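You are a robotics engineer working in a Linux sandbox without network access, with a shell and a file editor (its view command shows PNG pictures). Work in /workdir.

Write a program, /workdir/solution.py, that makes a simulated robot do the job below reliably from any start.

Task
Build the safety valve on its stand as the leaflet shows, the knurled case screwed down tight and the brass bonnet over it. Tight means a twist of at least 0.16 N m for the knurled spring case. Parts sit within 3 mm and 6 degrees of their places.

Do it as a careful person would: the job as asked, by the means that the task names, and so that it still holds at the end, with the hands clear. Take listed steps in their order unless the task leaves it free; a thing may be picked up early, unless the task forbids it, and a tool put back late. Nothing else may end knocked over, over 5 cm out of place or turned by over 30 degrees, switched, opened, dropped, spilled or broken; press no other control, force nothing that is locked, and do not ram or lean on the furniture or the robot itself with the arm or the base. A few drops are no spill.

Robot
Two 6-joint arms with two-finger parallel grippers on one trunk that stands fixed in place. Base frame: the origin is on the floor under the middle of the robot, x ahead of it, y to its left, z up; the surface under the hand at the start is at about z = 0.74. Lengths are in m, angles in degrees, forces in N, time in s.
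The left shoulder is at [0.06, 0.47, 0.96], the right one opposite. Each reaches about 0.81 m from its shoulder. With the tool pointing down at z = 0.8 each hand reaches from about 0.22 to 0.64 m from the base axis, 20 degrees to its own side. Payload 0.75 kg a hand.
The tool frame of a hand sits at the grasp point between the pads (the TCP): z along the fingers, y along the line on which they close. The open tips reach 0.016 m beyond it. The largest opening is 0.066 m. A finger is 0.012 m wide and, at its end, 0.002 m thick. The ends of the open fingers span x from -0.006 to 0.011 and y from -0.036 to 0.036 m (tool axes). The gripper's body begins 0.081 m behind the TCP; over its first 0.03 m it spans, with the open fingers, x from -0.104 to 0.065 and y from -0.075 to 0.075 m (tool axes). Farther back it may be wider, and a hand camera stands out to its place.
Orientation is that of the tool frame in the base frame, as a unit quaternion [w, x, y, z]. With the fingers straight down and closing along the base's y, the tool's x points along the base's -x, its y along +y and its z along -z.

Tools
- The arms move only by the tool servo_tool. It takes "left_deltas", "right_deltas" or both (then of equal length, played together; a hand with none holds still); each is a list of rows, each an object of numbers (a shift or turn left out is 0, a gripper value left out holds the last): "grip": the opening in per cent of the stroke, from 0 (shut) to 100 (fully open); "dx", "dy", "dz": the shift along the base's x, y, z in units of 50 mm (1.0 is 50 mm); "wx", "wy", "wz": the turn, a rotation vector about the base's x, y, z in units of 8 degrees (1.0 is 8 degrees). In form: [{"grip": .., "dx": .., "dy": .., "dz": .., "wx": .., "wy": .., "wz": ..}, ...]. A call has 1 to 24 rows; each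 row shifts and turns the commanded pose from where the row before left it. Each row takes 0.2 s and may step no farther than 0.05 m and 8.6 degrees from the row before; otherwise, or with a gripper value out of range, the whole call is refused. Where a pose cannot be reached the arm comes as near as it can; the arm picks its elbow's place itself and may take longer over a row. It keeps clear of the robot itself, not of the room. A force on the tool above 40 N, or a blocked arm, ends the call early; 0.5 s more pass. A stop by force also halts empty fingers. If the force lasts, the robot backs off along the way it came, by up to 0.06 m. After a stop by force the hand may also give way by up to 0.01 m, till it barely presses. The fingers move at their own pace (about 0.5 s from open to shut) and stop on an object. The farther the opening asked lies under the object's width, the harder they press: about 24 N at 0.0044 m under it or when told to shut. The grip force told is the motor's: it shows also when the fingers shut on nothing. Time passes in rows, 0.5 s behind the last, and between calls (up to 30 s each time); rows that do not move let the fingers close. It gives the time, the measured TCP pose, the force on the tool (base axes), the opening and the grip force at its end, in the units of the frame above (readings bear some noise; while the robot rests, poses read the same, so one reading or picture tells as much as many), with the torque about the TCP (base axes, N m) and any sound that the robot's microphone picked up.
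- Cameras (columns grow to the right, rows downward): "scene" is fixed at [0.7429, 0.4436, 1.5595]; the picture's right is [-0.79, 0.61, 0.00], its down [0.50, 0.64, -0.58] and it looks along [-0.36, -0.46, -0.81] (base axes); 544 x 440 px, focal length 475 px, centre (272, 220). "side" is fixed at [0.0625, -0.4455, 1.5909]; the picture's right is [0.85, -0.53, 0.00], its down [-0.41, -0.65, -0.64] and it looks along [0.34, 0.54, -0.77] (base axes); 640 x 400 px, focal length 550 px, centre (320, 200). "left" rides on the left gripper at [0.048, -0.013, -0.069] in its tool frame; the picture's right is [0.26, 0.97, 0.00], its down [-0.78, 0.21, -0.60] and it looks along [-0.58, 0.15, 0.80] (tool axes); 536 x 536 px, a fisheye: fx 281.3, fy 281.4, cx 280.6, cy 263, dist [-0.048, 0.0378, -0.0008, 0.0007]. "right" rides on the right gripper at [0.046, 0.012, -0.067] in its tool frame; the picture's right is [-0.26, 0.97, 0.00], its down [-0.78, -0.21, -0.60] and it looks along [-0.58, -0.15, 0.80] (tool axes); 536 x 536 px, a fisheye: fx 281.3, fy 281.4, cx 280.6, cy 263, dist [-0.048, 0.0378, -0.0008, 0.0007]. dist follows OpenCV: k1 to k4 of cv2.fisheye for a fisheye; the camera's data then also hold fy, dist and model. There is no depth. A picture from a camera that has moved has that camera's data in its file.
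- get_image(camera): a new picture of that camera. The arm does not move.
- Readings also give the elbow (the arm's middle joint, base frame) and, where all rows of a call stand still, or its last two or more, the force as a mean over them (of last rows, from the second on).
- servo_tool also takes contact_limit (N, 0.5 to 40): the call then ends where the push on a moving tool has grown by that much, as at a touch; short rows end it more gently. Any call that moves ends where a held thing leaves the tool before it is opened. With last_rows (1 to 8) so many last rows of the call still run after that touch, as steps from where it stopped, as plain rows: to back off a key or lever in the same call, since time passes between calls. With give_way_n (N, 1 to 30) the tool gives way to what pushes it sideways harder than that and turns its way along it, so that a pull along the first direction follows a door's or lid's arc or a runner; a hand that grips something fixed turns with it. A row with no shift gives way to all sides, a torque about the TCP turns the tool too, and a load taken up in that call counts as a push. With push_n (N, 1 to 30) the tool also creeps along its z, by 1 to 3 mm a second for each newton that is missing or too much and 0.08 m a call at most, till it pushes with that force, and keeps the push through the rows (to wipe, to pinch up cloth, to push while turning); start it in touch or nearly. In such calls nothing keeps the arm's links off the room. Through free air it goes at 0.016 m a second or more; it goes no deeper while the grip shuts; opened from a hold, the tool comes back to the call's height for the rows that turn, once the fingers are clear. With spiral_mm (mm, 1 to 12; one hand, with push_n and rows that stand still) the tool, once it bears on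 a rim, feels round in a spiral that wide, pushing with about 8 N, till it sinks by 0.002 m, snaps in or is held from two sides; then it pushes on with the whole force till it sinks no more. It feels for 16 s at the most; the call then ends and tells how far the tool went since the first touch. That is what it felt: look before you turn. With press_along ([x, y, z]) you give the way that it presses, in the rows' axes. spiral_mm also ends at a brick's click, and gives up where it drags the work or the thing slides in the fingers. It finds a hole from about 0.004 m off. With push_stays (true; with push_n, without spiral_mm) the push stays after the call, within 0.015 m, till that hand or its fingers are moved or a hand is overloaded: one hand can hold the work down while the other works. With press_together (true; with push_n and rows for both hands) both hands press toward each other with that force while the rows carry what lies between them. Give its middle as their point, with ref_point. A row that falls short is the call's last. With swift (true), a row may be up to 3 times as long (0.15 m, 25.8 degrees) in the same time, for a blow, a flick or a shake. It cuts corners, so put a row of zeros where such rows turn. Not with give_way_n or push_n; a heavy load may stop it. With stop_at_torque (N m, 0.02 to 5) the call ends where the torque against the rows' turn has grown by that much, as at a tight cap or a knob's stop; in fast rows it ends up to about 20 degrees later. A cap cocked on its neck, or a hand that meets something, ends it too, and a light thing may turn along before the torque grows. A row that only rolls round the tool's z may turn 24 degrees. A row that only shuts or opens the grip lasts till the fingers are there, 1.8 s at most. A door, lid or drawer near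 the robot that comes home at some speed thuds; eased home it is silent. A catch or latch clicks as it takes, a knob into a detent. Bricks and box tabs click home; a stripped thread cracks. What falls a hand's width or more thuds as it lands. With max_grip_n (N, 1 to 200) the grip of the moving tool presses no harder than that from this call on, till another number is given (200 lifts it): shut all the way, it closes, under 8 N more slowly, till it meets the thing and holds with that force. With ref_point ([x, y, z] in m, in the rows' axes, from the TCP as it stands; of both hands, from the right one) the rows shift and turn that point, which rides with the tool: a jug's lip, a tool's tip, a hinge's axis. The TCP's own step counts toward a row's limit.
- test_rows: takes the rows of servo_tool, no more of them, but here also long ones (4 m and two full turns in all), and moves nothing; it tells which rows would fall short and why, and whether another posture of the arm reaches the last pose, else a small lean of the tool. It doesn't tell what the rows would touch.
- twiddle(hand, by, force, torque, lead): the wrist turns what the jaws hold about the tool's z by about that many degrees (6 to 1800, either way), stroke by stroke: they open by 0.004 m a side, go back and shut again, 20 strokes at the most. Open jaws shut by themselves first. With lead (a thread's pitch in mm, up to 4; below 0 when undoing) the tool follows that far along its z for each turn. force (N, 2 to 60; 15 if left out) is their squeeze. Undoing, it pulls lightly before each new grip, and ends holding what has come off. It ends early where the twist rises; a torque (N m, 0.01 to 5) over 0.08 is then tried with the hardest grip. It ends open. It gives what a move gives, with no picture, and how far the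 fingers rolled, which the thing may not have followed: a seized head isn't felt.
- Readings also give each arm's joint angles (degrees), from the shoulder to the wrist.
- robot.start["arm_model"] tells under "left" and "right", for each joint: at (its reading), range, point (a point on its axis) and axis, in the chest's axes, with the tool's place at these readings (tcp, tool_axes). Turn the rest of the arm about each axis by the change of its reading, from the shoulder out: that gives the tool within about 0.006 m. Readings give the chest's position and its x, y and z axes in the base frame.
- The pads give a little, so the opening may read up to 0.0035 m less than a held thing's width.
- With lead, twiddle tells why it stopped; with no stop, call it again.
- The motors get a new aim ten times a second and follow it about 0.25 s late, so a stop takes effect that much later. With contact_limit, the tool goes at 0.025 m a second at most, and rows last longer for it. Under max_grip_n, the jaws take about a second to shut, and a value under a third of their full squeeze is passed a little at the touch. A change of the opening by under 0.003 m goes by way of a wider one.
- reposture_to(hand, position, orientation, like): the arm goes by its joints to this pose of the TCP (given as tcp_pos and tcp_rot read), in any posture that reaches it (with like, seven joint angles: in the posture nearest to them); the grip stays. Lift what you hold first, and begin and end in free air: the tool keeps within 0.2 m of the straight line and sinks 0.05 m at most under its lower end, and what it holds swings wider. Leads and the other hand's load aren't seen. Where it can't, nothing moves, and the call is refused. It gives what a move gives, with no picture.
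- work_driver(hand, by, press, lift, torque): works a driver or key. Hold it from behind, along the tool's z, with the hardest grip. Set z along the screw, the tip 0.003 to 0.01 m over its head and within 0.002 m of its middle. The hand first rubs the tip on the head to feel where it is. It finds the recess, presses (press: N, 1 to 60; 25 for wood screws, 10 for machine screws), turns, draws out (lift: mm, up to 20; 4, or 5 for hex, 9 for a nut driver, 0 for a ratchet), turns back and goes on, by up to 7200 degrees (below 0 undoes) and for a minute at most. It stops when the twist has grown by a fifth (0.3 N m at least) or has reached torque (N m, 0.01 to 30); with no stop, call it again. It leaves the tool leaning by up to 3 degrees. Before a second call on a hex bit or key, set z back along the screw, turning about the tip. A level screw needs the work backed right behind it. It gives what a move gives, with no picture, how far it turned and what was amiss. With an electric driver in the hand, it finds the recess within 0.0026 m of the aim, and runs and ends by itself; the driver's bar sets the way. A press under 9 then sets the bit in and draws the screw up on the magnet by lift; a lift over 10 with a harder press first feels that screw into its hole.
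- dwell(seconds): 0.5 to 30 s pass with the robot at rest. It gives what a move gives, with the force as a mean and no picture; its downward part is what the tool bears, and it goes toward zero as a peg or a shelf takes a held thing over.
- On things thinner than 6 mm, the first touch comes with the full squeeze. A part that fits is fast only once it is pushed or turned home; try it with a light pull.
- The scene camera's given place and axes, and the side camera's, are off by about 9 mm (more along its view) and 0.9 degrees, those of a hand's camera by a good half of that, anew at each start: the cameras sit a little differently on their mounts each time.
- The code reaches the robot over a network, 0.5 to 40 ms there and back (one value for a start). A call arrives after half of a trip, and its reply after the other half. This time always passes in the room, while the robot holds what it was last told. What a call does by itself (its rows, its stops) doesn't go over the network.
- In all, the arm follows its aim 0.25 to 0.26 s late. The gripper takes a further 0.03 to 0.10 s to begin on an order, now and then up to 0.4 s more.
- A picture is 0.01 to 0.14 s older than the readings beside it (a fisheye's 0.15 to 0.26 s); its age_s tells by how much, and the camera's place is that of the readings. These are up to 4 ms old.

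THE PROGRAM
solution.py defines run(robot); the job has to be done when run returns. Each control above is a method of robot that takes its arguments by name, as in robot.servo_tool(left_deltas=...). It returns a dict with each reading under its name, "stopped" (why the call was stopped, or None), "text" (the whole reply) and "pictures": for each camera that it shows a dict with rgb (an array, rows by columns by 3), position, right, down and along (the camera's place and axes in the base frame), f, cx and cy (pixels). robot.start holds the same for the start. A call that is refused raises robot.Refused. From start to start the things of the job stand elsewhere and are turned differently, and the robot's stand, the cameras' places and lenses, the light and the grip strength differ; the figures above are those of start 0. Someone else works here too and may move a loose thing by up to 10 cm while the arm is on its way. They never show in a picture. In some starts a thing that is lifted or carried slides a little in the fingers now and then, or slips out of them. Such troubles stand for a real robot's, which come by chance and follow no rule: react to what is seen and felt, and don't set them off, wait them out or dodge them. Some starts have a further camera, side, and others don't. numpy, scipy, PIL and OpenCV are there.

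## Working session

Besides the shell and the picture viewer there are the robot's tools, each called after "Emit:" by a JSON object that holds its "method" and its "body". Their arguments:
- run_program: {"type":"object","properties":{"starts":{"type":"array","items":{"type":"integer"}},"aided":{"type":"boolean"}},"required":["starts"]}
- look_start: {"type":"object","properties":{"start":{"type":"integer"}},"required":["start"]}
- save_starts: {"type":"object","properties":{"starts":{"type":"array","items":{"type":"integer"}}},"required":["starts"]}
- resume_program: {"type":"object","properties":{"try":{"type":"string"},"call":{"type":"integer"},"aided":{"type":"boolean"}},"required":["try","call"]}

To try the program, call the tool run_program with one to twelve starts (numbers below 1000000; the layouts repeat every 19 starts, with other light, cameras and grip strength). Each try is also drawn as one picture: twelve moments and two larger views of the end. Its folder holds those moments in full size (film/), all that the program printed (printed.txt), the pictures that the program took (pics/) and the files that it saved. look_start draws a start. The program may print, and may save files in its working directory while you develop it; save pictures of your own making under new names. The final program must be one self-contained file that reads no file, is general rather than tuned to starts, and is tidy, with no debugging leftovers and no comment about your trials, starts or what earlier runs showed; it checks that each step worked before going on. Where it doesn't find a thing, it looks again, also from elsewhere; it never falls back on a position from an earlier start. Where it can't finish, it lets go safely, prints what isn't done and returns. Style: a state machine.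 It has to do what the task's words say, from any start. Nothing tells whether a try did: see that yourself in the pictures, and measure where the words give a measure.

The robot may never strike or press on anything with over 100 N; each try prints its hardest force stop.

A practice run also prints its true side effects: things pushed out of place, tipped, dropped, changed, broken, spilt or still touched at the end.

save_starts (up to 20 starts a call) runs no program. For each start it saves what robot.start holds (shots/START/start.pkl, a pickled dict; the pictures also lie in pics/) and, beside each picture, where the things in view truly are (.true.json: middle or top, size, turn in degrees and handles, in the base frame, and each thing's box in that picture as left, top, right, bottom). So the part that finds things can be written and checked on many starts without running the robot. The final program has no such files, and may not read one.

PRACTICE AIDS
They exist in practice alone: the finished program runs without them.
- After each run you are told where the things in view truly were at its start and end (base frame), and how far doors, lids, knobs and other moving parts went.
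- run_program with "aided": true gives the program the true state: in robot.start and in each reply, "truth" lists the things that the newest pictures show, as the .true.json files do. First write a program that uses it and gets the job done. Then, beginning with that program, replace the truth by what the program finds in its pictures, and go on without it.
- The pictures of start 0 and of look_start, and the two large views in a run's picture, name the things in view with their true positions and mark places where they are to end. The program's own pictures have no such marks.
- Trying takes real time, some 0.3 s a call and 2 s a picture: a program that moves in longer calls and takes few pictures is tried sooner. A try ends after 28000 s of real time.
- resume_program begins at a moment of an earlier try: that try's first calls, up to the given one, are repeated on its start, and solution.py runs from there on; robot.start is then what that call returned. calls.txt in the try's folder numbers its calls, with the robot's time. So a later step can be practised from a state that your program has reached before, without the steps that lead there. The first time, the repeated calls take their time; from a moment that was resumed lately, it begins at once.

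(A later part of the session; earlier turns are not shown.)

```bash
cd /workdir; cat dev/p1_geom.py dev/p2_shapes.py
```

```text
"""Builds the safety valve on its stand: spindle, spring, collar, spring case, bonnet.

The hand cameras are the measuring instruments. Each is calibrated on its own fingers, each arm on
the stand, and every part is located by fitting its outline to the edges in the pictures.
"""
from functools import cache, cached_property

import cv2
import numpy as np
from scipy.spatial import ConvexHull
from scipy.spatial.transform import Rotation

MM = 1e-3
DEG = np.pi / 180
TABLE_Z = 0.74
UP = np.array([0.0, 0.0, 1.0])


# ---------------------------------------------------------------- geometry

def unit(v):
    return v / np.maximum(np.linalg.norm(v, axis=-1, keepdims=True), 1e-12)


def rot(vector):
    return cv2.Rodrigues(np.array(vector, float))[0]


def rot_vector(R):
    return Rotation.from_matrix(R).as_rotvec()


def rot_x(a):
    return rot([a, 0, 0])


def rot_y(a):
    return rot([0, a, 0])


def rot_z(a):
    return rot([0, 0, a])


def rot_between(a, b):
    """The least rotation that takes the unit vector a to b."""
    axis = np.cross(a, b)
    if np.linalg.norm(axis) < 1e-9:
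        axis = np.cross(a, np.roll(a, 1) * [1, -1, 2])
    return rot(unit(axis) * angle_between(a, b))


def angle_between(a, b):
    return np.arctan2(np.linalg.norm(np.cross(a, b)), np.dot(a, b))


def wrap(a):
    return (a + np.pi) % (2 * np.pi) - np.pi


def skew(v):
    return np.array([[0, -v[2], v[1]], [v[2], 0, -v[0]], [-v[1], v[0], 0]])


class Pose:
    """A rigid placement. Small changes of it are six numbers, shift and turn, in its own axes."""

    def __init__(self, p=(0, 0, 0), R=np.eye(3)):
        self.p, self.R = np.array(p, float), np.array(R, float)

    def __matmul__(self, other):
        return Pose(self.p + self.R @ other.p, self.R @ other.R)

    def __call__(self, points):
        return np.asarray(points) @ self.R.T + self.p

    @property
    def inv(self):
        return Pose(-self.p @ self.R, self.R.T)

    @property
    def axis(self):
        return self.R[:, 2]

    def shifted(self, shift):
        return Pose(self.p + shift, self.R)

    def changed(self, change):
        return self @ Pose(change[:3], rot(change[3:]))

    def change_to(self, other):
        step = self.inv @ other
        return np.r_[step.p, rot_vector(step.R)]

    def adjoint(self):
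        """Takes a small change in this frame's axes to the same change in its parent's."""
        return np.block([[self.R, skew(self.p) @ self.R], [np.zeros((3, 3)), self.R]])


def axis_pose(centre, axis):
    """A pose with the given z axis and a level y axis."""
    return Pose(centre, rot_z(np.arctan2(axis[1], axis[0])) @ rot_y(angle_between(axis, UP)))


def grid(*ranges):
    return np.stack(np.meshgrid(*ranges, indexing='ij'), -1).reshape(-1, len(ranges))


def stiffness(shift, turn):
    """The information matrix of a pose known to these standard deviations."""
    return np.diag(1 / np.r_[np.broadcast_to(shift, 3), np.broadcast_to(turn, 3)] ** 2)


# ---------------------------------------------------------------- shapes

ANY_EDGE = (0.0, 0.0, 0.0)
TO_BRIGHT = (0.58, 0.58, 0.58)
TO_DARK = (-0.58, -0.58, -0.58)
TO_GREEN = (-0.41, 0.82, -0.41)
FROM_BROWN = (-0.71, 0.0, 0.71)


def edge_rows(points, tangents, cue):
    """Edge samples: place, direction, and the change of colour expected toward their right."""
    return np.hstack([points, np.broadcast_to(tangents, points.shape), np.broadcast_to(cue, points.shape)])


def circle(radius, height, cue=ANY_EDGE, centre=(0, 0), count=48):
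    a = (np.arange(count) + 0.5) * 2 * np.pi / count
    points = np.c_[centre[0] + radius * np.cos(a), centre[1] + radius * np.sin(a), np.full(count, height)]
    return edge_rows(points * MM, np.c_[-np.sin(a), np.cos(a), 0 * a], cue)


def line(start, end, cue=ANY_EDGE, spacing=3.0):
    start, end = np.array(start, float), np.array(end, float)
    count = max(2, round(np.linalg.norm(end - start) / spacing))
    share = (np.arange(count)[:, None] + 1) / (count + 1)
    return edge_rows((start + (end - start) * share) * MM, unit(end - start), cue)


def rectangle(x0, x1, y0, y1):
    corners = [(x0, y0), (x1, y0), (x1, y1), (x0, y1)]
    return list(zip(corners, corners[1:] + corners[:1]))


def slab_span(start, step, low, high):
    step = np.where(np.abs(step) < 1e-12, 1e-12, step)
    a, b = (low - start) / step, (high - start) / step
    return np.minimum(a, b), np.maximum(a, b)


class Solid:
    """Cylinders (radius, from, to) on the z axis and boxes (x0, x1, y0, y1, z0, z1), in mm."""
    FRINGE = 0.0

    def __init__(self, cylinders=(), boxes=()):
        self.cylinders = np.reshape(cylinders, (-1, 3)) * MM
        self.boxes = np.reshape(boxes, (-1, 3, 2)) * MM

    def hides(self, points, eye, grow=0.0):
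        """Whether the solid lies between each point and the eye."""
        step = eye - points
        hidden = np.zeros(points.shape[:-1], bool)
        a = np.maximum((step[..., :2] ** 2).sum(-1), 1e-12)
        nearest = -(points[..., :2] * step[..., :2]).sum(-1) / a
        miss = (points[..., :2] ** 2).sum(-1) - a * nearest ** 2
        for radius, low, high in self.cylinders:
            half = np.sqrt(np.maximum((radius + grow) ** 2 - miss, 0) / a)
            enter, leave = slab_span(points[..., 2], step[..., 2], low - grow, high + grow)
            hidden |= np.maximum(np.maximum(enter, nearest - half), 0) < np.minimum(np.minimum(leave, nearest + half), 1)
        for box in self.boxes:
            enter, leave = slab_span(points, step, box[:, 0] - grow, box[:, 1] + grow)
            hidden |= np.maximum(enter.max(-1), 0) < np.minimum(leave.min(-1), 1)
        return hidden

    def distance(self, points):
        gaps = [np.hypot(np.maximum(np.hypot(points[..., 0], points[..., 1]) - radius, 0),
                         np.maximum(np.maximum(low - points[..., 2], points[..., 2] - high), 0))
                for radius, low, high in self.cylinders]
        gaps += [np.linalg.norm(np.maximum(np.maximum(box[:, 0] - points, points - box[:, 1]), 0), axis=-1)
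                 for box in self.boxes]
        return np.min(gaps, 0)

    def box_edges(self, eye, cue):
        """The outline of the boxes against the table."""
        rows = []
        for (x0, x1), (y0, y1), (z0, z1) in self.boxes / MM:
            for a, b in rectangle(x0, x1, y0, y1):
                outward = unit(np.array([b[1] - a[1], a[0] - b[0]]))
                z = z0 if outward @ (eye[:2] / MM - a) > 0 else z1
                rows.append(line((*a, z), (*b, z), cue, 4.0))
        return np.vstack(rows)


class Bench(Solid):
    """The stand with the valve's base, and the rack fixed beside it. The origin is on the table under the valve."""
    MARKS = np.vstack([line((*a, 10.1), (*b, 10.1), TO_DARK) for a, b in rectangle(-45.5, -34.3, -37.1, 37.1)]
                      + [circle(3.9, 9.8, TO_DARK, (i * 37, j * 49), 12) for i in (-1, 1) for j in (-1, 1)]
                      + [circle(30.1, 23.3, FROM_BROWN), circle(14.8, 36, count=24), circle(7.5, 34, TO_BRIGHT, count=20)]
                      + [circle(3.9, 13.8, TO_DARK, centre, 12) for centre in ((60, 138), (-100, 182))]
                      + [circle(7.7, 14, TO_BRIGHT, (35, 160), 16)])

    def __init__(self):
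        super().__init__([(25, 10, 18), (30.1, 20.3, 23.3), (14.8, 23.3, 34)],
                         [(-47.8, 47.8, -59.8, 59.8, 0, 10), (-110.2, 70.2, 128, 192, 0, 14)])

    def outline(self, eye):
        rows = np.vstack([self.box_edges(eye, TO_GREEN), self.MARKS])
        return rows[~self.hides(rows[:, :3], eye, -0.5 * MM)]

    def floor(self, points):
        """The height of the table, plate or rack under each point."""
        inside = ((points[..., None, :2] > self.boxes[:, :2, 0]) & (points[..., None, :2] < self.boxes[:, :2, 1])).all(-1)
        return (inside * self.boxes[:, 2, 1]).max(-1)


class Leaflet:
    """The leaning card. The origin is the middle of its lower edge, x points under it."""
    HALF_WIDTH, SLOPE = 0.21, unit(np.array([0.193, 0, 0.265]))

    def distance(self, points):
        return np.max([points @ np.cross(self.SLOPE, [0, 1, 0]), np.abs(points[..., 1]) - self.HALF_WIDTH - 0.02,
                       points[..., 2] - 0.27], 0) - 0.005


LEAFLET = Leaflet()
BENCH = Bench()


class Lathe(Solid):
    """A turned part: its outer profile (radius, height) from foot to top and the radii of the holes in its ends, in mm.

    The origin is in the middle of the axis.
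    """

    def __init__(self, name, profile, holes, colour, handed=True, lying_tilt=90):
        self.name, self.colour, self.handed, self.lying_tilt = name, colour, handed, lying_tilt
        profile = np.array(profile, float)
        half = profile[-1, 1] / 2
        self.profile = (profile - [0, half]) * MM
        self.height, self.radius = 2 * half * MM, self.profile[:, 0].max()
        self.turn_step = 10 if half > 20 else 20
        self.holes = [(end, radius * MM, circle(radius, end * half, TO_BRIGHT, count=int(12 + radius)))
                      for end, radius in zip((-1, 1), holes) if radius]
        steps = np.diff(self.profile, axis=0)
        self.normals = np.vstack([(0, -1), unit(steps[:, ::-1] * [1, -1]), (0, 1)])
        slices = []
        for (r0, z0), (r1, z1) in zip(profile, profile[1:]):
            cuts = np.linspace(0, 1, 2 + int(abs(r1 - r0) / 1.5))
            slices += [(min(r0 + (r1 - r0) * a, r0 + (r1 - r0) * b), z0 - half + (z1 - z0) * a, z0 - half + (z1 - z0) * b)
                       for a, b in zip(cuts, cuts[1:]) if z1 > z0]
        super().__init__(slices)
        corners = [i for i in range(len(profile)) if self.normals[i, 0] * self.normals[i + 1, 1] > self.normals[i, 1] * self.normals[i + 1, 0]]
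        counts = [int(10 + 2 * profile[i, 0]) for i in corners]
        self.rims = np.vstack([circle(*self.profile[i] / MM, count=n) for i, n in zip(corners, counts)])
        self.rim_corner = np.repeat(corners, counts)
        counts = np.round(steps[:, 1] / (1.7 * MM)).astype(int)
        self.flank_face = np.repeat(np.arange(len(steps)), counts)
        self.flanks = self.profile[self.flank_face] + steps[self.flank_face] * np.concatenate([(np.arange(n) + 0.5) / n for n in counts if n])[:, None]

    def silhouette(self, eye):
        """Points and directions of the outline, with the background to their right."""
        points, tangents = self.rims[:, :3], self.rims[:, 3:6]
        radial = np.cross(tangents, UP)
        below, above = (radial * self.normals[self.rim_corner + k, :1] + UP * self.normals[self.rim_corner + k, 1:] for k in (0, 1))
        on_rim = (below * (eye - points)).sum(1) * (above * (eye - points)).sum(1) < 0
        pieces = [np.hstack([points, tangents, below + above])[on_rim]]
        normal = self.normals[self.flank_face + 1]
        cosine = (self.flanks[:, 0] - normal[:, 1] / normal[:, 0] * (eye[2] - self.flanks[:, 1])) / max(np.hypot(*eye[:2]), 1e-9)
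        grazed = np.abs(cosine) < 1
        flanks, normal = self.flanks[grazed], normal[grazed]
        for side in (-1, 1):
            turn = np.arctan2(eye[1], eye[0]) + side * np.arccos(cosine[grazed])
            radial = np.c_[np.cos(turn), np.sin(turn), 0 * turn]
            pieces.append(np.hstack([radial * flanks[:, :1] + UP * flanks[:, 1:], UP * normal[:, :1] - radial * normal[:, 1:],
                                     radial * normal[:, :1] + UP * normal[:, 1:]]))
        points, tangents, outward = np.split(np.vstack(pieces), 3, axis=1)
        tangents = tangents * np.sign((np.cross(tangents, eye - points) * outward).sum(1, keepdims=True))
        free = ~self.hides(points + 0.3 * MM * unit(outward) - 2 * (eye - points), eye)
        return points[free], tangents[free]

    @cached_property
    def stencils(self):
        """For an eye toward +x at every 10 degrees of elevation: outline points and their outward normals."""
        stencils = []
        for elevation in np.clip(np.arange(-90, 91, 10), -88, 88) * DEG:
            eye = 0.22 * np.array([np.cos(elevation), 0, np.sin(elevation)])
            points, tangents = self.silhouette(eye)
            flat = np.cross(points, unit(eye))
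            chosen = [0]
            while len(chosen) < 28:
                chosen.append(np.linalg.norm(flat[:, None] - flat[chosen], axis=-1).min(1).argmax())
            stencils.append((points[chosen], unit(np.cross(tangents, eye - points))[chosen]))
        return np.array(stencils)

    def rest_height(self, tilt):
        """The height of the middle over the surface that the part touches at this tilt."""
        return (self.profile[:, 0] * np.sin(tilt) - self.profile[:, 1] * np.cos(tilt)).max()

    def outline(self, eye):
        rows = [edge_rows(*self.silhouette(eye), ANY_EDGE)]
        rows += [ring * np.r_[1, 1, 1, end, end, end, 1, 1, 1] for end, _, ring in self.holes
                 if end * unit(eye - ring[0, 2] * UP)[2] > 0.3]
        return np.vstack(rows)


SPINDLE = Lathe('spindle', [(5.9, 0), (6.9, 1.5), (6.9, 11.8), (11.8, 11.8), (11.8, 16.6), (4.5, 16.6), (4.5, 66.3), (2.3, 72)],
                (0, 0), (-0.06, -0.08, 0.09, 0.09), lying_tilt=98)
SPRING = Lathe('spring', [(6.7, 0), (8.1, 1.4), (8.1, 28.6), (6.7, 30)], (0, 0), (-0.28, 0.1, 0.13, 0.14), handed=False)
COLLAR = Lathe('collar', [(10.6, 0), (11.3, 0.7), (11.3, 8.5), (10.6, 9.2)], (5.5, 5.5), (0.32, -0.35, 0.15, 0.2), handed=False)
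CASE = Lathe('spring case', [(19.1, 0), (19.1, 35.5), (19.9, 37), (19.9, 58), (18.3, 61)], (15.5, 5.45), (0.08, -0.38, 0.17, 0.14))
BONNET = Lathe('bonnet', [(29, 0), (29, 1), (24.1, 9.1), (23.9, 67.3), (28, 75.6), (28, 76.6)], (0, 0), (0.0, -0.54, 0.17, 0.19))
PARTS = (SPINDLE, SPRING, COLLAR, CASE, BONNET)


class Fingers:
    """The two fingers at a given opening, in the tool frame."""
    TIP_Z = 0.016
    FRINGE = 0.8 * MM
    EDGES = np.vstack([line((14.65, 17.85, -20), (7.7, 2.8, 14.6), TO_BRIGHT, 1.6),
                       line((6.7, 0, 16), (-1.7, 0, 16), TO_BRIGHT, 1.2),
                       line((-2.6, 0.05, 15.5), (-22.7, 5.7, -40), TO_BRIGHT, 2.4)])
    PIECES = [ConvexHull(np.array(corners) * MM).equations for corners in (
        [(x, y, 16) for x in (-2.4, 7.4) for y in (0, 2.2)]
        + [(-28.5, 7, -56), (-28.5, 30, -56), (22, 33.5, -56), (27, 6, -56)],
        [(x, y, z) for x in (0, 30) for y in (4, 36) for z in (-35, -70)])]

    def __init__(self, width):
        self.half = width / 2

    def outline(self, eye):
        rows = self.EDGES + np.r_[0, self.half, np.zeros(7)]
        return np.vstack([rows, rows * [1, -1, 1, -1, 1, -1, 1, 1, 1]])

    def hides(self, points, eye, grow=0.0):
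        hidden = np.zeros(points.shape[:-1], bool)
        for side in (1, -1):
            start, end = (np.asarray(p) * [1, side, 1] - [0, self.half, 0] for p in (points, eye))
            for planes in self.PIECES:
                out, rate = start @ planes[:, :3].T + planes[:, 3] - grow, (end - start) @ planes[:, :3].T
                cross = -out / np.where(np.abs(rate) < 1e-12, 1e-12, rate)
                hidden |= np.where(rate < 0, cross, 0).max(-1) < np.where(rate >= 0, cross, 1).min(-1)
        return hidden
```

```bash
cd /workdir; cat dev/p3_view.py dev/p4_kin.py
```

```text
# ---------------------------------------------------------------- pictures

TABLE_COLOUR = np.array([0.33, 0.46, 0.37], np.float32)
GREEN, SLATE, WOOD = (-0.31, -0.2, 0.055, 0.05), (-0.03, -0.03, 0.055, 0.05), (0.11, -0.33, 0.045, 0.08)
GREY, BRONZE = (-0.03, -0.04, 0.09, 0.09), (0.12, -0.36, 0.12, 0.14)


class View:
    """A hand camera's picture, white-balanced on the table, and where it was taken from."""

    def __init__(self, picture, opening):
        image = picture['rgb'].astype(np.float32) / 255
        coarse = cv2.blur(image, (5, 5))[::4, ::4].reshape(-1, 3)
        green = (coarse[:, 1] > 1.12 * coarse[:, 0]) & (coarse[:, 1] > 1.03 * coarse[:, 2]) & (coarse[:, 1] > 0.15)
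        self.image = image * (TABLE_COLOUR / np.median(coarse[green], 0) if green.sum() > 200 else 1)
        self.focal = np.array([picture['f'], picture['fy']])
        self.centre = np.array([picture['cx'], picture['cy']])
        self.lens = np.r_[1, picture['dist']][::-1]
        axes = np.array([picture['right'], picture['down'], picture['along']]).T
        self.camera = Pose(picture['position'], Rotation.from_matrix(axes).as_matrix())
        self.fingers = Fingers(opening)

    @cached_property
    def logs(self):
        return np.log(cv2.GaussianBlur(self.image, (0, 0), 0.8) + 0.03)

    def likeness(self, colour):
        """How like a colour each pixel is, rather than like a background that differs from it, from 0 to 1.

        A colour is given by the logarithms of red and of blue over green, and their spreads.
        """
        def nearness(c):
            return np.exp(-((red - c[0]) / c[2]) ** 2 / 2 - ((blue - c[1]) / c[3]) ** 2 / 2)

        red, blue = self.logs[..., 0] - self.logs[..., 1], self.logs[..., 2] - self.logs[..., 1]
        rivals = sum(2 * nearness(c) for c in (GREEN, SLATE, WOOD) if np.hypot(c[0] - colour[0], c[1] - colour[1]) > 0.15)
        glare = 0.6 * self.whiteness() if colour[0] > -0.2 else 0
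        return np.maximum(nearness(colour) / (nearness(colour) + rivals + 0.1), glare)

    def whiteness(self):
        return np.clip((self.image.mean(-1) - 0.62) / 0.15, 0, 1)

    def pixels(self, points):
        """Where points given in the camera's frame fall in the picture."""
        off_axis = np.maximum(np.hypot(points[..., 0], points[..., 1]), 1e-9)
        angle = np.arctan2(off_axis, points[..., 2])
        return points[..., :2] * (angle * np.polyval(self.lens, angle ** 2) / off_axis)[..., None] * self.focal + self.centre

    def rays(self, pixels):
        flat = (pixels - self.centre) / self.focal
        angle = bent = np.maximum(np.linalg.norm(flat, axis=-1), 1e-9)
        for _ in range(6):
            angle = bent / np.polyval(self.lens, angle ** 2)
        return np.concatenate([flat * (np.sin(angle) / bent)[..., None], np.cos(angle)[..., None]], -1)

    def shows(self, pixels, margin=6):
        size = np.array(self.image.shape[1::-1])
        return ((pixels > margin) & (pixels < size - 1 - margin)).all(-1) \
            & (np.linalg.norm(pixels - self.centre, axis=-1) < 1.07 * self.focal[0] - margin)

    def sample(self, pixels, image=None):
        pixels = pixels.astype(np.float32)
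        return cv2.remap(self.image if image is None else image, pixels[..., 0], pixels[..., 1], cv2.INTER_LINEAR)

    def trace(self, rows, place):
        """Pixels and right-hand normals of edge samples of a body placed in the camera's frame."""
        pixels = self.pixels(place(rows[:, :3]))
        along = unit(self.pixels(place(rows[:, :3] + 1e-4 * rows[:, 3:6])) - pixels)
        return pixels, np.c_[-along[:, 1], along[:, 0]]

    def edges(self, pixels, normals, cues, reach):
        """The offset along each normal to the likeliest edge within reach, and its contrast."""
        steps = np.arange(-reach - 1.5, reach + 1.6, 0.5)
        spots = pixels[:, None] + steps[:, None] * normals[:, None]
        beside = normals[:, None, ::-1] * [1, -1]
        profile = sum(self.sample(spots + k * beside) for k in (-1, 0, 1)) / 3
        slope = (profile[:, 4:] + profile[:, 3:-1] - profile[:, 1:-3] - profile[:, :-4]) / 2
        light = profile[:, 3:-3].mean(-1) + 0.1
        signed = np.maximum(np.einsum('nsc,nc->ns', slope, cues), 0)
        size = np.where(cues.any(1)[:, None], signed, np.linalg.norm(slope, axis=-1))
        before, here, after = size[:, :-2], size[:, 1:-1], size[:, 2:]
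        peak = (here >= before) & (here > after)
        offset = steps[3:-3] + peak * 0.25 * (before - after) / np.minimum(before - 2 * here + after, -1e-9)
        contrast = peak * here / light
        best = np.argmax(np.sqrt(contrast) * np.exp(-(offset / reach) ** 2), 1)
        return offset[np.arange(len(best)), best], contrast[np.arange(len(best)), best]


class Sight:
    """A view with its camera's pose in some frame, and the solids (each with its pose there) that may be in the way."""

    def __init__(self, view, camera, blockers=()):
        self.view, self.camera, self.to_camera = view, camera, camera.inv
        self.blockers = [(solid, place.inv @ camera) for solid, place in blockers]

    def sees(self, points):
        """Which points, given in the camera's frame, are in the picture and not hidden."""
        seen = self.view.shows(self.view.pixels(points))
        for solid, camera in self.blockers:
            if seen.any():
                seen[seen] = ~solid.hides(camera(points[seen]), camera.p, solid.FRINGE)
        return seen

    def canvas(self, shade):
        """A map over the picture, made ready for probe: further layers tell where the sight is clear, and the light."""
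        return np.dstack([shade * self.clear, self.clear, self.view.logs.mean(-1)]).astype(np.float32)

    @cached_property
    def clear(self):
        height, width = self.view.image.shape[:2]
        pixels = np.stack(np.meshgrid(np.arange(1.5, width, 4), np.arange(1.5, height, 4)), -1)
        clear = self.sees(self.view.rays(pixels.reshape(-1, 2))).reshape(pixels.shape[:2])
        return cv2.resize(clear.astype(np.float32), (width, height))

    def probe(self, canvas, points):
        """The layers' values at rows of points in the sight's frame."""
        pixels = self.view.pixels(self.to_camera(points))
        values = np.concatenate([self.view.sample(pixels[i:i + 30000], canvas) for i in range(0, len(pixels), 30000)])
        return np.moveaxis(values, -1, 0)

    def measure(self, body, place, reach):
        """Rows of: the distance to the edge found (pixels), its trust, and the outline's slopes by the body's pose."""
        place = self.to_camera @ place
        rows = body.outline(place.inv.p)
        rows = rows[self.sees(place(rows[:, :3]))]
        if not len(rows):
            return np.zeros((0, 8))
        pixels, normals = self.view.trace(rows, place)
        offset, contrast = self.view.edges(pixels, normals, rows[:, 6:], reach)
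        moved = [self.view.pixels(place(rows[:, :3] + 1e-5 * e)) - pixels for e in np.eye(3)]
        by_shift = np.einsum('knd,nd->nk', np.array(moved), normals) / 1e-5
        return np.c_[offset, np.clip((contrast - 0.02) / 0.06, 0, 1), by_shift, np.cross(rows[:, :3], by_shift)]


class Fit:
    """A body's outline aligned with the edges in one or more sights.

    place is the body's pose in the sights' frame, info what the pictures tell about it, count the
    number of edge samples in sight and support the share of them that lie on an edge.
    """
    EDGE_NOISE = 0.8

    def __init__(self, body, sights, expected, prior, reaches=(8, 6, 4, 3, 2, 2), start=None):
        self.place, self.info, self.count, self.support = start or expected, np.zeros((6, 6)), 0, 0.0
        for reach in reaches:
            rows = np.vstack([sight.measure(body, self.place, reach) for sight in sights])
            offset, trust, slopes = rows[:, 0], rows[:, 1], rows[:, 2:]
            self.count = len(rows)
            if self.count < 12:
                self.support = 0.0
                return
            pull, change = expected.change_to(self.place), np.zeros(6)
            for scale in np.geomspace(reach, max(0.6, reach / 4), 4):
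                weight = trust / (1 + ((offset - slopes @ change) / scale) ** 2) ** 2 / self.EDGE_NOISE ** 2
                self.info = slopes.T * weight @ slopes
                change = np.linalg.solve(self.info + prior, slopes.T @ (weight * offset) - prior @ pull)
            self.place = self.place.changed(change)
            self.support = float(np.mean(trust * np.exp(-(offset - slopes @ change) ** 2 / 2)))


def find_mount(views, nominal):
    """The camera's true pose in the tool frame, from where the fingers stand in its pictures."""
    shifts = grid(*[np.arange(-12, 12.1, 1.5)] * 2, np.arange(-30, 31, 2.5)) * MM
    score = 0
    for view in views:
        rows = view.fingers.outline(None)[::2]
        normals = view.trace(rows, nominal.inv)[1]
        pixels = view.pixels(nominal.inv(rows[:, :3]) - shifts[:, None])
        light = np.clip((view.image[..., 1] - 0.12) / 0.15, 0, 1)
        score = score + (view.sample(pixels + 4 * normals, light) - view.sample(pixels - 4 * normals, light)).mean(1)
    place = nominal.changed(np.r_[shifts[score.argmax()], 0, 0, 0]).inv
    to_camera = place.adjoint()
    prior = to_camera.T @ stiffness(0.01, 0.15 * DEG) @ to_camera
    fits = [Fit(view.fingers, [Sight(view, Pose())], place, prior) for view in views]
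    fits = [fit for fit in fits if fit.support > 0.5]
    if not fits:
        return None
    pull = sum((fit.info + prior) @ place.change_to(fit.place) for fit in fits)
    return place.changed(np.linalg.solve(sum(fit.info for fit in fits) + prior, pull)).inv



# ---------------------------------------------------------------- kinematics and calibration

class Linkage:
    """An arm's six moving joints: base turn, shoulder, elbow, forearm roll, wrist pitch, wrist roll."""
    UPPER, FOREARM, HAND = np.array([0.05955, 0, 0.3]), 0.3, 0.1997
    LOW = np.array([-170, -100, 30, -160, 14, -168]) * DEG
    HIGH = np.array([170, 67, 165, 160, 120, 168]) * DEG

    def __init__(self, side):
        self.side = side
        self.shoulder = np.array([0.06, 0.47 if side == 'left' else -0.47, 0.96])
        self.signs = np.array([-1, 1, 1, -1, 1, -1]) if side == 'left' else np.ones(6)

    def forward(self, q):
        upper = rot_z(q[0]) @ rot_y(q[1])
        fore = upper @ rot_y(q[2])
        R = fore @ rot_z(q[3]) @ rot_y(q[4]) @ rot_z(q[5])
        return Pose(self.shoulder + upper @ self.UPPER + fore[:, 2] * self.FOREARM + R[:, 2] * self.HAND, R)

    def slopes(self, q):
        tool = self.forward(q)
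        return np.array([tool.change_to(self.forward(q + 1e-5 * e)) for e in np.eye(6)]).T / 1e-5

    def inverse(self, tool):
        wrist = tool.p - tool.axis * self.HAND - self.shoulder
        upper, crook = np.linalg.norm(self.UPPER), np.arctan2(self.UPPER[0], self.UPPER[2])
        bend = np.arccos(np.clip((wrist @ wrist - upper ** 2 - self.FOREARM ** 2) / (2 * upper * self.FOREARM), -1, 1))
        turn = np.arctan2(wrist[1], wrist[0])
        lift = angle_between(wrist, UP) - np.arctan2(self.FOREARM * np.sin(bend), upper + self.FOREARM * np.cos(bend))
        M = (rot_z(turn) @ rot_y(lift + bend)).T @ tool.R
        return np.array([turn, lift - crook, bend + crook, np.arctan2(M[1, 2], M[0, 2]),
                         np.arccos(np.clip(M[2, 2], -1, 1)), np.arctan2(M[2, 1], -M[2, 0])])

    def margin(self, q):
        return min((q - self.LOW).min(), (self.HIGH - q).min())

    def joints(self, reply):
        """The joint readings, sharpened with the finer reading of the tool's pose."""
        q = np.array(reply[self.side + '_joint angles'])[[0, 1, 3, 4, 5, 6]] * DEG * self.signs
        tool = Pose(reply[self.side + '_tcp_pos'], Rotation.from_quat(np.roll(reply[self.side + '_tcp_rot'], -1)).as_matrix())
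        J, weight = self.slopes(q), stiffness(0.1 * MM, 1e-3)
        return q + np.linalg.solve(J.T @ weight @ J + np.eye(6) / 6e-4 ** 2, J.T @ weight @ self.forward(q).change_to(tool))


class Calibration:
    """The stand's place and the arms' errors, fitted to all the sightings of the stand.

    The unknowns are the stand's x, y and turn, and for each arm six joint offsets and a small
    change of the tool frame.
    """
    SPREAD = np.r_[1, 1, 1, np.tile(np.r_[np.array([1, 0.6, 0.8, 1.5, 1.5, 1.8]) * DEG, [0.7 * MM] * 3, [0.2 * DEG] * 3], 2)]
    VIEW_NOISE = np.linalg.inv(stiffness(0.35 * MM, 0.1 * DEG))

    def __init__(self):
        self.values, self.sightings, self.covariance = np.zeros(27), [], np.diag(self.SPREAD ** 2)

    @property
    def stand(self):
        return Pose([*self.values[:2], TABLE_Z], rot_z(self.values[2]))

    @staticmethod
    def columns(linkage):
        return slice(3, 15) if linkage.side == 'left' else slice(15, 27)

    def knows(self, linkage):
        return any(sighting[0] is linkage for sighting in self.sightings)

    def tool(self, linkage, q):
        errors = self.values[self.columns(linkage)]
        return linkage.forward(q + errors[:6]).changed(errors[6:])

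    def joints(self, linkage, tool):
        errors = self.values[self.columns(linkage)]
        return linkage.inverse(tool @ Pose().changed(errors[6:]).inv) - errors[:6]

    def expectation(self, linkage, q, mount):
        """The stand's pose in the camera's frame, its slopes by the unknowns, and the noise of one view."""
        seen = self.tool(linkage, q).inv @ self.stand
        back = seen.inv.adjoint()
        slopes = np.zeros((6, 27))
        slopes[:3, :2], slopes[5, 2] = self.stand.R[:2].T, 1
        slopes[:, self.columns(linkage)] = -back @ np.hstack([linkage.slopes(q), np.eye(6)])
        return mount.inv @ seen, slopes, back @ self.VIEW_NOISE @ back.T

    def add(self, linkage, q, mount, fit):
        self.sightings.append((linkage, q, mount, fit.place, np.linalg.inv(fit.info + stiffness(0.1, 1.0))))
        for _ in range(3):
            info, pull = np.diag(1 / self.SPREAD ** 2), -self.values / self.SPREAD ** 2
            for linkage, q, mount, place, blur in self.sightings:
                expected, slopes, noise = self.expectation(linkage, q, mount)
                miss, weight = expected.change_to(place), np.linalg.inv(noise + blur)
                if len(self.sightings) > 4:
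                    weight /= 1 + miss @ weight @ miss / 30
                info, pull = info + slopes.T @ weight @ slopes, pull + slopes.T @ weight @ miss
            self.covariance = np.linalg.inv(info)
            self.values = self.values + self.covariance @ pull
```

```bash
cd /workdir; cat dev/p5_find.py dev/p6_arm.py
```

```text
# ---------------------------------------------------------------- searching

def spread_on_table(points, placements):
    """Points of a body, for each placement (x, y, turn) of it on the table."""
    x, y, turn = placements.T[..., None]
    cos, sin = np.cos(turn), np.sin(turn)
    return np.stack([x + cos * points[:, 0] - sin * points[:, 1], y + sin * points[:, 0] + cos * points[:, 1],
                     TABLE_Z + points[:, 2] + 0 * x], -1)


def search_stand(sight):
    """The stand's rough pose: a bronze flange on a grey plate, with the label and the rack to tell its turn."""
    def border(x0, x1, y0, y1, z):
        return np.vstack([line((*a, z), (*b, z), spacing=20)[:, :3] for a, b in rectangle(x0, x1, y0, y1)])

    def agreement(patches, placements):
        probes = [sight.probe(canvas, spread_on_table(points, placements)) for canvas, points in patches]
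        return sum((value + 0.3 * (1 - clear)).mean(1) for value, clear, _ in probes)

    bronze, grey, green = (sight.canvas(sight.view.likeness(colour)) for colour in (BRONZE, GREY, GREEN))
    round_patches = [(bronze, circle(25, 23, count=12)[:, :3]), (grey, circle(41, 10, count=12)[:, :3]),
                     (green, circle(86, 0, count=12)[:, :3])]
    places = grid(np.arange(0.2, 0.62, 0.004), np.arange(-0.4, 0.4, 0.004), [0])
    places = places[np.argsort(-agreement(round_patches, places))[:120]]
    places = (places[:, None] + grid([0], [0], np.arange(-180, 180, 2.5) * DEG)).reshape(-1, 3)
    x, y, turn = places[agreement(round_patches + [
        (grey, border(-44, 44, -56, 56, 10)), (green, border(-55, 55, -67, 67, 4)),
        (bronze, border(-105, 65, 133, 187, 14)), (green, border(-118, 78, 120, 200, 6)),
        (sight.canvas(sight.view.whiteness() / 2), line((-40, -35, 10), (-40, 35, 10), spacing=8)[:, :3])], places).argmax()]
    return Pose([x, y, TABLE_Z], rot_z(turn))


def search_leaflet(sights):
    """The leaflet's pose from its white lower edge and sides, or None."""
    across = np.linspace(-0.195, 0.195, 12)[:, None] * [0, 1, 0]
    up = np.linspace(0.02, 0.2, 4)[:, None] * LEAFLET.SLOPE
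    inside = np.vstack([across + 0.008 * LEAFLET.SLOPE, up + [0, 0.2, 0], up - [0, 0.2, 0]])
    outside = np.vstack([across - [0.008, 0, 0], up + [0, 0.225, 0], up - [0, 0.225, 0]])
    places = grid(np.arange(0.42, 0.8, 0.008), np.arange(-0.4, 0.41, 0.02), np.arange(-24, 25, 3) * DEG)
    inside, outside = spread_on_table(inside, places), spread_on_table(outside, places)
    score = 0
    for sight in sights:
        white = sight.probe(sight.canvas(sight.view.whiteness()), inside)[0]
        score = score + (white * sight.probe(sight.canvas(sight.view.likeness(GREEN)), outside)[0]).sum(1)
    x, y, turn = places[score.argmax()]
    return Pose([x, y, TABLE_Z], rot_z(turn)) if score.max() > 6 else None


class PartSearch:
    """Looks for one part in a set of sights, by its colour and its outline."""
    GOOD = 0.5

    def __init__(self, part, sights):
        self.part, self.sights = part, sights
        self.canvases = [sight.canvas(sight.view.likeness(part.colour)) for sight in sights]

    def colour_at(self, points):
        probes = np.array([sight.probe(canvas, points[:, None]) for sight, canvas in zip(self.sights, self.canvases)])
        value, clear, _ = probes[..., 0].sum(0)
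        return value / (clear + 0.3)

    def match(self, centres, axes, margin):
        """How well the part's colour fills, and ends at, its outline in each of these poses."""
        total = weights = 0
        for sight, canvas in zip(self.sights, self.canvases):
            toward = sight.camera.p - centres
            side = unit(np.cross(axes, toward))
            frames = np.stack([np.cross(side, axes), side, axes], 1)
            elevation = np.arcsin(np.clip((unit(toward) * axes).sum(1), -1, 1))
            points, normals = np.moveaxis(self.part.stencils[np.round(elevation / (10 * DEG)).astype(int) + 9] @ frames[:, None], 1, 0)
            inner, clear_in, light_in = sight.probe(canvas, centres[:, None] + points - margin * normals)
            outer, clear_out, light_out = sight.probe(canvas, centres[:, None] + points + margin * normals)
            weight = clear_in * clear_out * np.minimum(0.25 / np.linalg.norm(toward, axis=1, keepdims=True), 1) ** 2
            step = np.maximum(1 - outer, 0.8 * np.tanh(np.abs(light_in - light_out) / 0.35))
            total, weights = total + (weight * inner * (0.2 + 0.8 * step)).sum(1), weights + weight.sum(1)
        return total / (weights + 4)

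    def quality(self, fit):
        """From 0 to 1: how sure it is that the fitted outline is that of the part."""
        fill = self.match(fit.place.p[None], fit.place.axis[None], 2 * MM)[0]
        return fit.support * min(1, fill / 0.5) * min(1, fit.count / 30)

    def candidates(self, centres, axes, count):
        """The best few of these poses, each unlike the ones before."""
        score = np.concatenate([self.match(centres[i:i + 4000], axes[i:i + 4000], 2.8 * MM) for i in range(0, len(centres), 4000)])
        for _ in range(count):
            best = score.argmax()
            if score[best] < 0.15:
                return
            yield axis_pose(centres[best], axes[best])
            score[(np.linalg.norm(centres - centres[best], axis=1) < 0.5 * self.part.radius + 0.004) & (axes @ axes[best] > 0.9)] = 0

    def on_table(self, stand, spots, tilts):
        """The best fit of the part at rest over one of the spots, at one of the tilts, and its quality."""
        spots = spots + UP * BENCH.floor(stand.inv(spots))[:, None]
        centres, axes = [], []
        for tilt in np.array(tilts) * DEG:
            middles = spots + UP * self.part.rest_height(tilt)
            likeness = self.colour_at(middles)
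            if self.part is COLLAR:
                likeness = np.mean([self.colour_at(middles + ring[:3]) for ring in circle(8, 0, count=4)], 0)
            middles = middles[np.argsort(-likeness)[:min(2500, (likeness > 0.35).sum())]]
            turns = np.arange(0, 360 if tilt != np.pi / 2 or self.part.handed else 180, 360 if np.sin(tilt) < 0.1 else self.part.turn_step)
            for turn in turns * DEG:
                centres.append(middles)
                axes.append(np.tile(rot_z(turn) @ rot_y(tilt) @ UP, (len(middles), 1)))
        centres, axes = np.vstack(centres), np.vstack(axes)
        free = ~self.sunk(stand, centres, axes, 4 * MM)
        if not free.any():
            return None, 0.0
        fits = [self.at_rest(stand, place) for place in self.candidates(centres[free], axes[free], 5)]
        fits = [fit for fit in fits if not self.sunk(stand, fit.place.p[None], fit.place.axis[None], 2.5 * MM)[0]]
        return max(((fit, self.quality(fit)) for fit in fits), key=lambda pair: pair[1], default=(None, 0.0))

    def sunk(self, stand, centres, axes, depth):
        """Whether the part, in each of these poses, would reach deeper than this into the stand or the rack."""
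        along = np.linspace(-0.4, 0.4, 5) * self.part.height
        core = np.minimum(np.interp(along, *self.part.profile.T[::-1]), self.part.height / 2 - np.abs(along))
        points = stand.inv(centres[:, None] + along[:, None] * axes[:, None])
        return (BENCH.distance(points) < core - depth).any(1) | (np.hypot(*stand.inv(centres).T[:2]) < 0.02)

    def at_rest(self, stand, place, reaches=(5, 4, 3, 2, 2)):
        """Fits the part near a pose. Standing or lying flat, it is held to the surface beneath."""
        tilt, floor = angle_between(place.axis, UP), TABLE_Z + BENCH.floor(stand.inv(place.p))
        flat = min((0, self.part.lying_tilt * DEG, np.pi), key=lambda t: abs(t - tilt))
        if abs(flat - tilt) > 6 * DEG or abs(place.p[2] - floor - self.part.rest_height(flat)) > 3 * MM:
            return Fit(self.part, self.sights, place, stiffness(3 * MM, 8 * DEG), reaches)
        turn = np.arctan2(place.axis[1], place.axis[0])
        rest = Pose([*place.p[:2], floor + self.part.rest_height(flat)], rot_z(turn) @ rot_y(flat))
        to_world = Pose(R=rest.R).adjoint()
        free = stiffness(np.array([5, 5, 0.25]) * MM, np.array([0.15, 0.15, 10]) * DEG)
        return Fit(self.part, self.sights, rest, to_world.T @ free @ to_world, reaches)


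# ---------------------------------------------------------------- moving an arm

class Mishap(Exception):
    """A step did not go as it should."""


class Arm:
    """Moves one hand to true poses. Joint friction is led against, and what is left is taken out by the readings."""
    STROKE = 0.066
    PLAY = np.array([0.33, 0.75, 0.35, 0.12, 0.15, 0.3]) * DEG
    SAG = np.array([0, 0, -0.6, 0, 0, 0]) * DEG

    def __init__(self, robot, side, calibration):
        self.robot, self.side, self.calibration, self.linkage = robot, side, calibration, Linkage(side)
        self.mount, self.trim = None, Pose()
        self.note(robot.start)
        self.forget_command()

    def note(self, reply):
        self.reply, self.q, self.opening = reply, self.linkage.joints(reply), reply[self.side + '_gripper_width']
        return reply

    def forget_command(self):
        """After a call that the robot has steered or cut short, its command lies about where the hand is."""
        self.aim = self.led = self.q
        self.command = self.linkage.forward(self.q)
        self.way, self.offset, self.nudge = np.zeros(6), np.zeros(6), np.zeros(3)

    @property
    def tool(self):
        return self.trim @ self.calibration.tool(self.linkage, self.q)

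    def joints(self, tool):
        return self.calibration.joints(self.linkage, self.trim.inv @ tool)

    def rows_to(self, q):
        goal = self.linkage.forward(q)
        lever = goal.axis * Linkage.HAND
        goal = Pose(goal.p + self.offset[:3] + np.cross(self.nudge, lever), rot(self.offset[3:] + self.nudge) @ goal.R)
        led = q + wrap(self.linkage.inverse(goal) - q)
        self.way = np.clip(self.way + (led - self.led) / (0.1 * DEG), -1, 1)
        command = self.linkage.forward(led + self.way * self.PLAY + self.SAG)
        step = np.r_[(command.p - self.command.p) / 0.05, rot_vector(command.R @ self.command.R.T) / (8 * DEG)]
        self.aim, self.led, self.command = q, led, command
        count = int(max(np.linalg.norm(step[:3]), np.linalg.norm(step[3:])) / 0.95) + 1
        return [dict(zip(('dx', 'dy', 'dz', 'wx', 'wy', 'wz'), map(float, step / count)))] * count

    def follow(self, path, **options):
        """Runs through a list of joint aims. Returns why the robot stopped early, or None."""
        self.way = self.way / 2
        rows = [row for q in path for row in self.rows_to(q)]
        for first in range(0, len(rows), 24):
            stopped = self.note(self.robot.servo_tool(**{self.side + '_deltas': rows[first:first + 24]}, **options))['stopped']
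            if stopped:
                self.forget_command()
                return stopped
        return None

    def line(self, target, pace):
        """Joint aims on the straight way to a true pose, about pace apart."""
        start, end = self.linkage.forward(self.aim), self.linkage.forward(self.joints(target))
        turn = rot_vector(end.R @ start.R.T)
        count = int(max(np.linalg.norm(end.p - start.p), 0.2 * np.linalg.norm(turn)) / pace) + 1
        return [self.linkage.inverse(Pose(start.p + (end.p - start.p) * share, rot(turn * share) @ start.R))
                for share in np.arange(1, count + 1) / count]

    def sweep(self, start, end):
        """Joint aims from one posture to another, slow at both ends."""
        span = max(np.abs((end - start) / [4, 4, 5, 6, 6, 7]).max() / DEG, 1)
        shares = np.arange(1, int(span) + 3) / (int(span) + 2)
        return [start + (end - start) * (0.6 * share + 0.2 * (1 - np.cos(np.pi * share))) for share in shares]

    def travel(self, path):
        """A move through free air, from which the arm's standing error is learnt."""
        self.nudge = np.zeros(3)
        stopped = self.follow(path)
        if stopped:
            raise Mishap(f'the {self.side} arm was stopped: {stopped}')
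        goal, here = self.linkage.forward(self.aim), self.linkage.forward(self.q)
        miss = np.r_[goal.p - here.p, rot_vector(goal.R @ here.R.T)]
        if np.linalg.norm(miss[:3]) > 0.04:
            self.forget_command()
            raise Mishap(f'the {self.side} arm fell short of its aim')
        self.offset = self.offset + 0.7 * miss

    def correct(self, target, point):
        """Takes the miss of a point that rides with the tool into the next move. Small misses are left to the wrist."""
        miss, lever = target(point) - self.tool(point), self.tool(point) - self.tool(-Linkage.HAND * UP)
        if np.linalg.norm(miss[:2]) > 2.5 * MM:
            self.offset[:3] += 0.8 * miss
        else:
            turn = np.cross(UP, miss) / lever[2] * 0.9
            self.nudge = self.nudge + turn
            self.offset[2] += 0.7 * (miss - np.cross(turn, lever))[2]
        return miss

    def lower(self, target, point, heights, steer=True):
        """Comes straight down toward the target by these stops above it. Returns how high above it the point stands."""
        for height in heights:
            stop = target.shifted(height * UP)
            stopped = self.follow(self.line(stop, 5 * MM), contact_limit=14)
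            if stopped or (self.tool(point) - stop(point))[2] > 5 * MM:
                break
            if steer:
                self.correct(stop, point)
        return (self.tool(point) - target(point))[2]

    def centre(self, target, point, within=0.6 * MM):
        """Brings the point over its target. Returns whether it got near enough."""
        for _ in range(6):
            if np.linalg.norm((target(point) - self.tool(point))[:2]) < within:
                return True
            height = self.offset[2]
            if self.follow([self.joints(target)]):
                return False
            self.correct(target, point)
            self.offset[2] = height
        return np.linalg.norm((target(point) - self.tool(point))[:2]) < 3 * within

    def grip(self, opening):
        share = float(np.clip(100 * opening / self.STROKE, 0, 100))
        self.note(self.robot.servo_tool(**{self.side + '_deltas': [{'grip': share}]}))

    def picture(self):
        self.note(self.robot.dwell(seconds=0.5))
        return View(self.robot.get_image(camera=self.side)['pictures'][self.side], self.opening)
```

```bash
cd /workdir; cat dev/p7_plan.py
```

```text
# ---------------------------------------------------------------- what is known about the table

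class Scene:
    """The stand, the leaflet and the parts, as they were last seen."""
    SEATS = {SPINDLE: 24, SPRING: 41, COLLAR: 71, CASE: 23.3, BONNET: 23.3}

    def __init__(self):
        self.calibration, self.leaflet, self.places = Calibration(), None, {}

    @property
    def stand(self):
        return self.calibration.stand

    def seat(self, part):
        return self.stand @ Pose(UP * (self.SEATS[part] * MM + part.height / 2))

    def parts(self, without=None):
        return [(part, place) for part, place in self.places.items() if part is not without]

    def distance(self, points, without=None):
        """How far each point is from the table and everything on it."""
        solids = [(BENCH, self.stand)] + self.parts(without) + [(LEAFLET, self.leaflet)] * (self.leaflet is not None)
        return np.min([points[..., 2] - TABLE_Z] + [solid.distance(place.inv(points)) for solid, place in solids], 0)


# ---------------------------------------------------------------- planning grasps

@cache
def hand_points(opening):
    """Points on the hand at this opening (tool frame), and the room that each should be given."""
    rows = []
    for back in (0, 4, 9, 15, 22, 30, 40, 50, 60, 72, 86):
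        taper = min(back, 70)
        rows += [(x, side * (opening / MM / 2 + y), 16 - back, min(1 + back / 12, 5)) for side in (-1, 1)
                 for x in np.linspace(-2.4 - 0.365 * taper, 7.4 + 0.27 * taper, 3 + back // 25)
                 for y in (0.1 * taper, 2.2 + 0.435 * taper)]
    across = np.linspace(-1, 1, 5)
    rows += [(x, y, z, 6) for x in (-22, 0, 22) for y in np.linspace(-76, 76, 11) for z in (-73, -96)]
    rows += [(x, 28 * y, z, 5) for x, z in ((38, -76), (53, -69), (65, -78), (56, -91)) for y in across]
    rows += [(x, 31 * y, z, 6) for x, z in ((-40, -115), (-62, -116), (-83, -106), (-104, -95), (-118, -116), (-95, -127)) for y in across]
    rows += [(0, 0, z, 45) for z in (-130, -165, -200)]
    rows = np.array(rows) * MM
    return rows[:, :3], rows[:, 3]


class Grasp:
    """A way to take a part: the arm, the tool's pose, the part's pose in the tool frame and the opening to come with."""
    STATIONS = {SPINDLE: 43, SPRING: 20, COLLAR: 4.6, CASE: 46, BONNET: 56}

    def __init__(self, arm, part, tool, hold, opening):
        self.arm, self.part, self.tool, self.hold, self.opening = arm, part, tool, hold, opening

    @classmethod
    def width(cls, part):
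        return 2 * np.interp(cls.STATIONS[part] * MM - part.height / 2, *part.profile.T[::-1])

    @classmethod
    def nominal_hold(cls, part, slant):
        """The part between the pads, its axis slanted against the fingers about the line on which they close."""
        pad = np.array([0 if part is CASE else 2.5, 0, 10]) * MM
        return Pose(pad, rot_y(np.pi - slant)) @ Pose(UP * (part.height / 2 - cls.STATIONS[part] * MM))


class Planner:
    """Chooses poses for the hands that are within reach and clear of everything on the table."""
    OVER_ALL = TABLE_Z + 0.112
    SPINS = np.arange(-180, 180, 15) * DEG

    def __init__(self, scene, arms):
        self.scene, self.arms = scene, arms

    @staticmethod
    def lift(tool, load=()):
        """How far the tool must rise for the hand and its load to pass over everything."""
        lowest = min([tool(hand_points(0.03)[0])[:, 2].min()]
                     + [(tool @ hold).p[2] - part.rest_height(angle_between((tool @ hold).axis, UP)) for part, hold in load])
        return max(Planner.OVER_ALL - lowest, 0)

    @staticmethod
    def strain(arm, tool, lift=0.0):
        """How awkward a pose, and the one that much above it, is for the arm. Infinite where it can't be reached."""
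        cost = 0
        for q in (arm.joints(tool), arm.joints(tool.shifted(lift * UP))):
            if arm.linkage.margin(q) < 0:
                return np.inf
            cost += (max(0, 62 * DEG - q[2]) / (28 * DEG)) ** 2 + (max(0, 30 * DEG - q[4]) / (20 * DEG)) ** 2 \
                + 0.04 * q[5] ** 2 + 0.15 * q[3] ** 2
        return cost

    def crowding(self, tool, opening, lift, without=None):
        """How tight it is for the hand on its way down to a pose. Infinite where it would touch something."""
        points, room = hand_points(opening)
        heights = np.r_[0, 0.006, np.arange(0.015, lift + 0.015, 0.015)]
        points = tool(points) + heights[:, None, None] * UP
        gaps = self.scene.distance(points, without) - room
        if gaps.min() < 0:
            return np.inf
        return 0.8 * max(0, 1 - gaps[points[..., 2] > TABLE_Z + 0.008].min() / 0.006)

    def grasps(self, part, place, slants):
        """All the ways to take the part where it is, with their costs, not yet checked for room."""
        floor = place.p[2] - part.rest_height(angle_between(place.axis, UP))
        tips = hand_points(Grasp.width(part))[0][:24]
        found = []
        for axis in [place.axis] if part.handed else [place.axis, -place.axis]:
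            for slant, spin in grid(np.array(slants) * DEG, self.SPINS):
                tool = axis_pose(place.p, axis) @ Pose(R=rot_z(spin)) @ Grasp.nominal_hold(part, slant).inv
                lean, rise = angle_between(tool.axis, -UP), max(0, floor + 1.3 * MM - tool(tips)[:, 2].min())
                if lean > 57 * DEG or abs(tool.R[2, 1]) > 0.12 or rise > 5 * MM:
                    continue
                tool = tool.shifted(rise * UP)
                hold = tool.inv @ axis_pose(place.p, axis)
                lift = self.lift(tool, [(part, hold)])
                found += [(self.strain(arm, tool, lift) + (lean / (30 * DEG)) ** 2, Grasp(arm, part, tool, hold, None))
                          for arm in self.arms]
        return sorted((pair for pair in found if np.isfinite(pair[0])), key=lambda pair: pair[0])

    def make_room(self, grasp):
        """Chooses the opening to come with. Returns the cost of the tightness."""
        lift = self.lift(grasp.tool, [(grasp.part, grasp.hold)])
        for penalty, gap in enumerate(np.array([9, 6, 4, 2.5]) * MM):
            grasp.opening = min(Grasp.width(grasp.part) + 2 * gap, Arm.STROKE)
            cost = self.crowding(grasp.tool, grasp.opening, lift, grasp.part)
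            if np.isfinite(cost):
                return cost + 0.1 * penalty ** 2
        return np.inf

    def setting(self, arm, part, hold, goal):
        """The best tool pose that brings the held part to the goal, and its cost."""
        options = []
        for spin in self.SPINS:
            tool = goal @ Pose(R=rot_z(spin)) @ axis_pose(hold.p, hold.axis).inv
            lean = angle_between(tool.axis, -UP)
            if lean < 60 * DEG and abs(tool.R[2, 1]) < 0.2:
                lift = self.lift(tool, [(part, hold)])
                options.append((self.strain(arm, tool, lift) + (lean / (26 * DEG)) ** 2, lift, tool))
        best = np.inf, None
        for cost, lift, tool in sorted(options, key=lambda option: option[0]):
            if cost >= best[0]:
                break
            cost += self.crowding(tool, min(Grasp.width(part) + 0.014, Arm.STROKE), lift, part)
            best = min(best, (cost, tool), key=lambda option: option[0])
        return best

    def transfer(self, part, place, goal, slants):
        """The best grasp by which the part can be brought from its place to the goal, and its cost."""
        best, settings = (np.inf, None), {}
        for cost, grasp in self.grasps(part, place, slants):
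            if cost >= best[0]:
                break
            key = grasp.arm.side, tuple(np.round(grasp.hold.axis, 2))
            if key not in settings:
                settings[key] = self.setting(grasp.arm, part, grasp.hold, goal)[0]
            if cost + settings[key] < best[0]:
                best = min(best, (cost + settings[key] + self.make_room(grasp), grasp), key=lambda option: option[0])
        return best

    def viewpoint(self, arm, target, distance, turn=0, lean=0):
        """A pose from which the hand's camera sees the target under the fingers, or None."""
        azimuth = np.arctan2(*(target - arm.linkage.shoulder)[1::-1])
        points, room = hand_points(Arm.STROKE)
        for more in (0, 8, 16, 24, 32, 40):
            R = rot_z(azimuth) @ rot_y(np.pi - (lean + more) * DEG) @ rot_z(turn * DEG)
            tool = Pose(target - distance * R[:, 2], R)
            tool = tool.shifted(self.lift(tool) * UP)
            if self.strain(arm, tool) < 1 and (self.scene.distance(tool(points)) - room).min() > 0.005:
                return tool
        return None

    def path(self, arm, target, load=()):
        """Joint aims to a pose: straight up, over everything, and straight down."""
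        here = arm.calibration.tool(arm.linkage, arm.aim)
        points, room = hand_points(Arm.STROKE)
        for extra in (0, 0.02, 0.05):
            start, end = (arm.joints(tool.shifted((self.lift(tool, load) + extra) * UP)) for tool in (here, target))
            for pull in (0, 0.04, 0.08, 0.14):
                middle = arm.calibration.tool(arm.linkage, (start + end) / 2)
                middle = arm.joints(middle.shifted([-pull, 0, self.lift(middle, load)]))
                sweep = arm.sweep(start, end) if pull == 0 else arm.sweep(start, middle) + arm.sweep(middle, end)
                tools = [arm.calibration.tool(arm.linkage, q) for q in sweep]
                if all(self.lift(tool, load) < 0.005 and (self.scene.distance(tool(points)) - room).min() > 0 for tool in tools):
                    rise = self.lift(here, load) + extra
                    up = arm.line(here.shifted(rise * UP), 0.018) if rise > 0.003 else []
                    return up + sweep + (arm.sweep(end, arm.joints(target)) if extra else [])
        raise Mishap('there is no free way for the hand')
```

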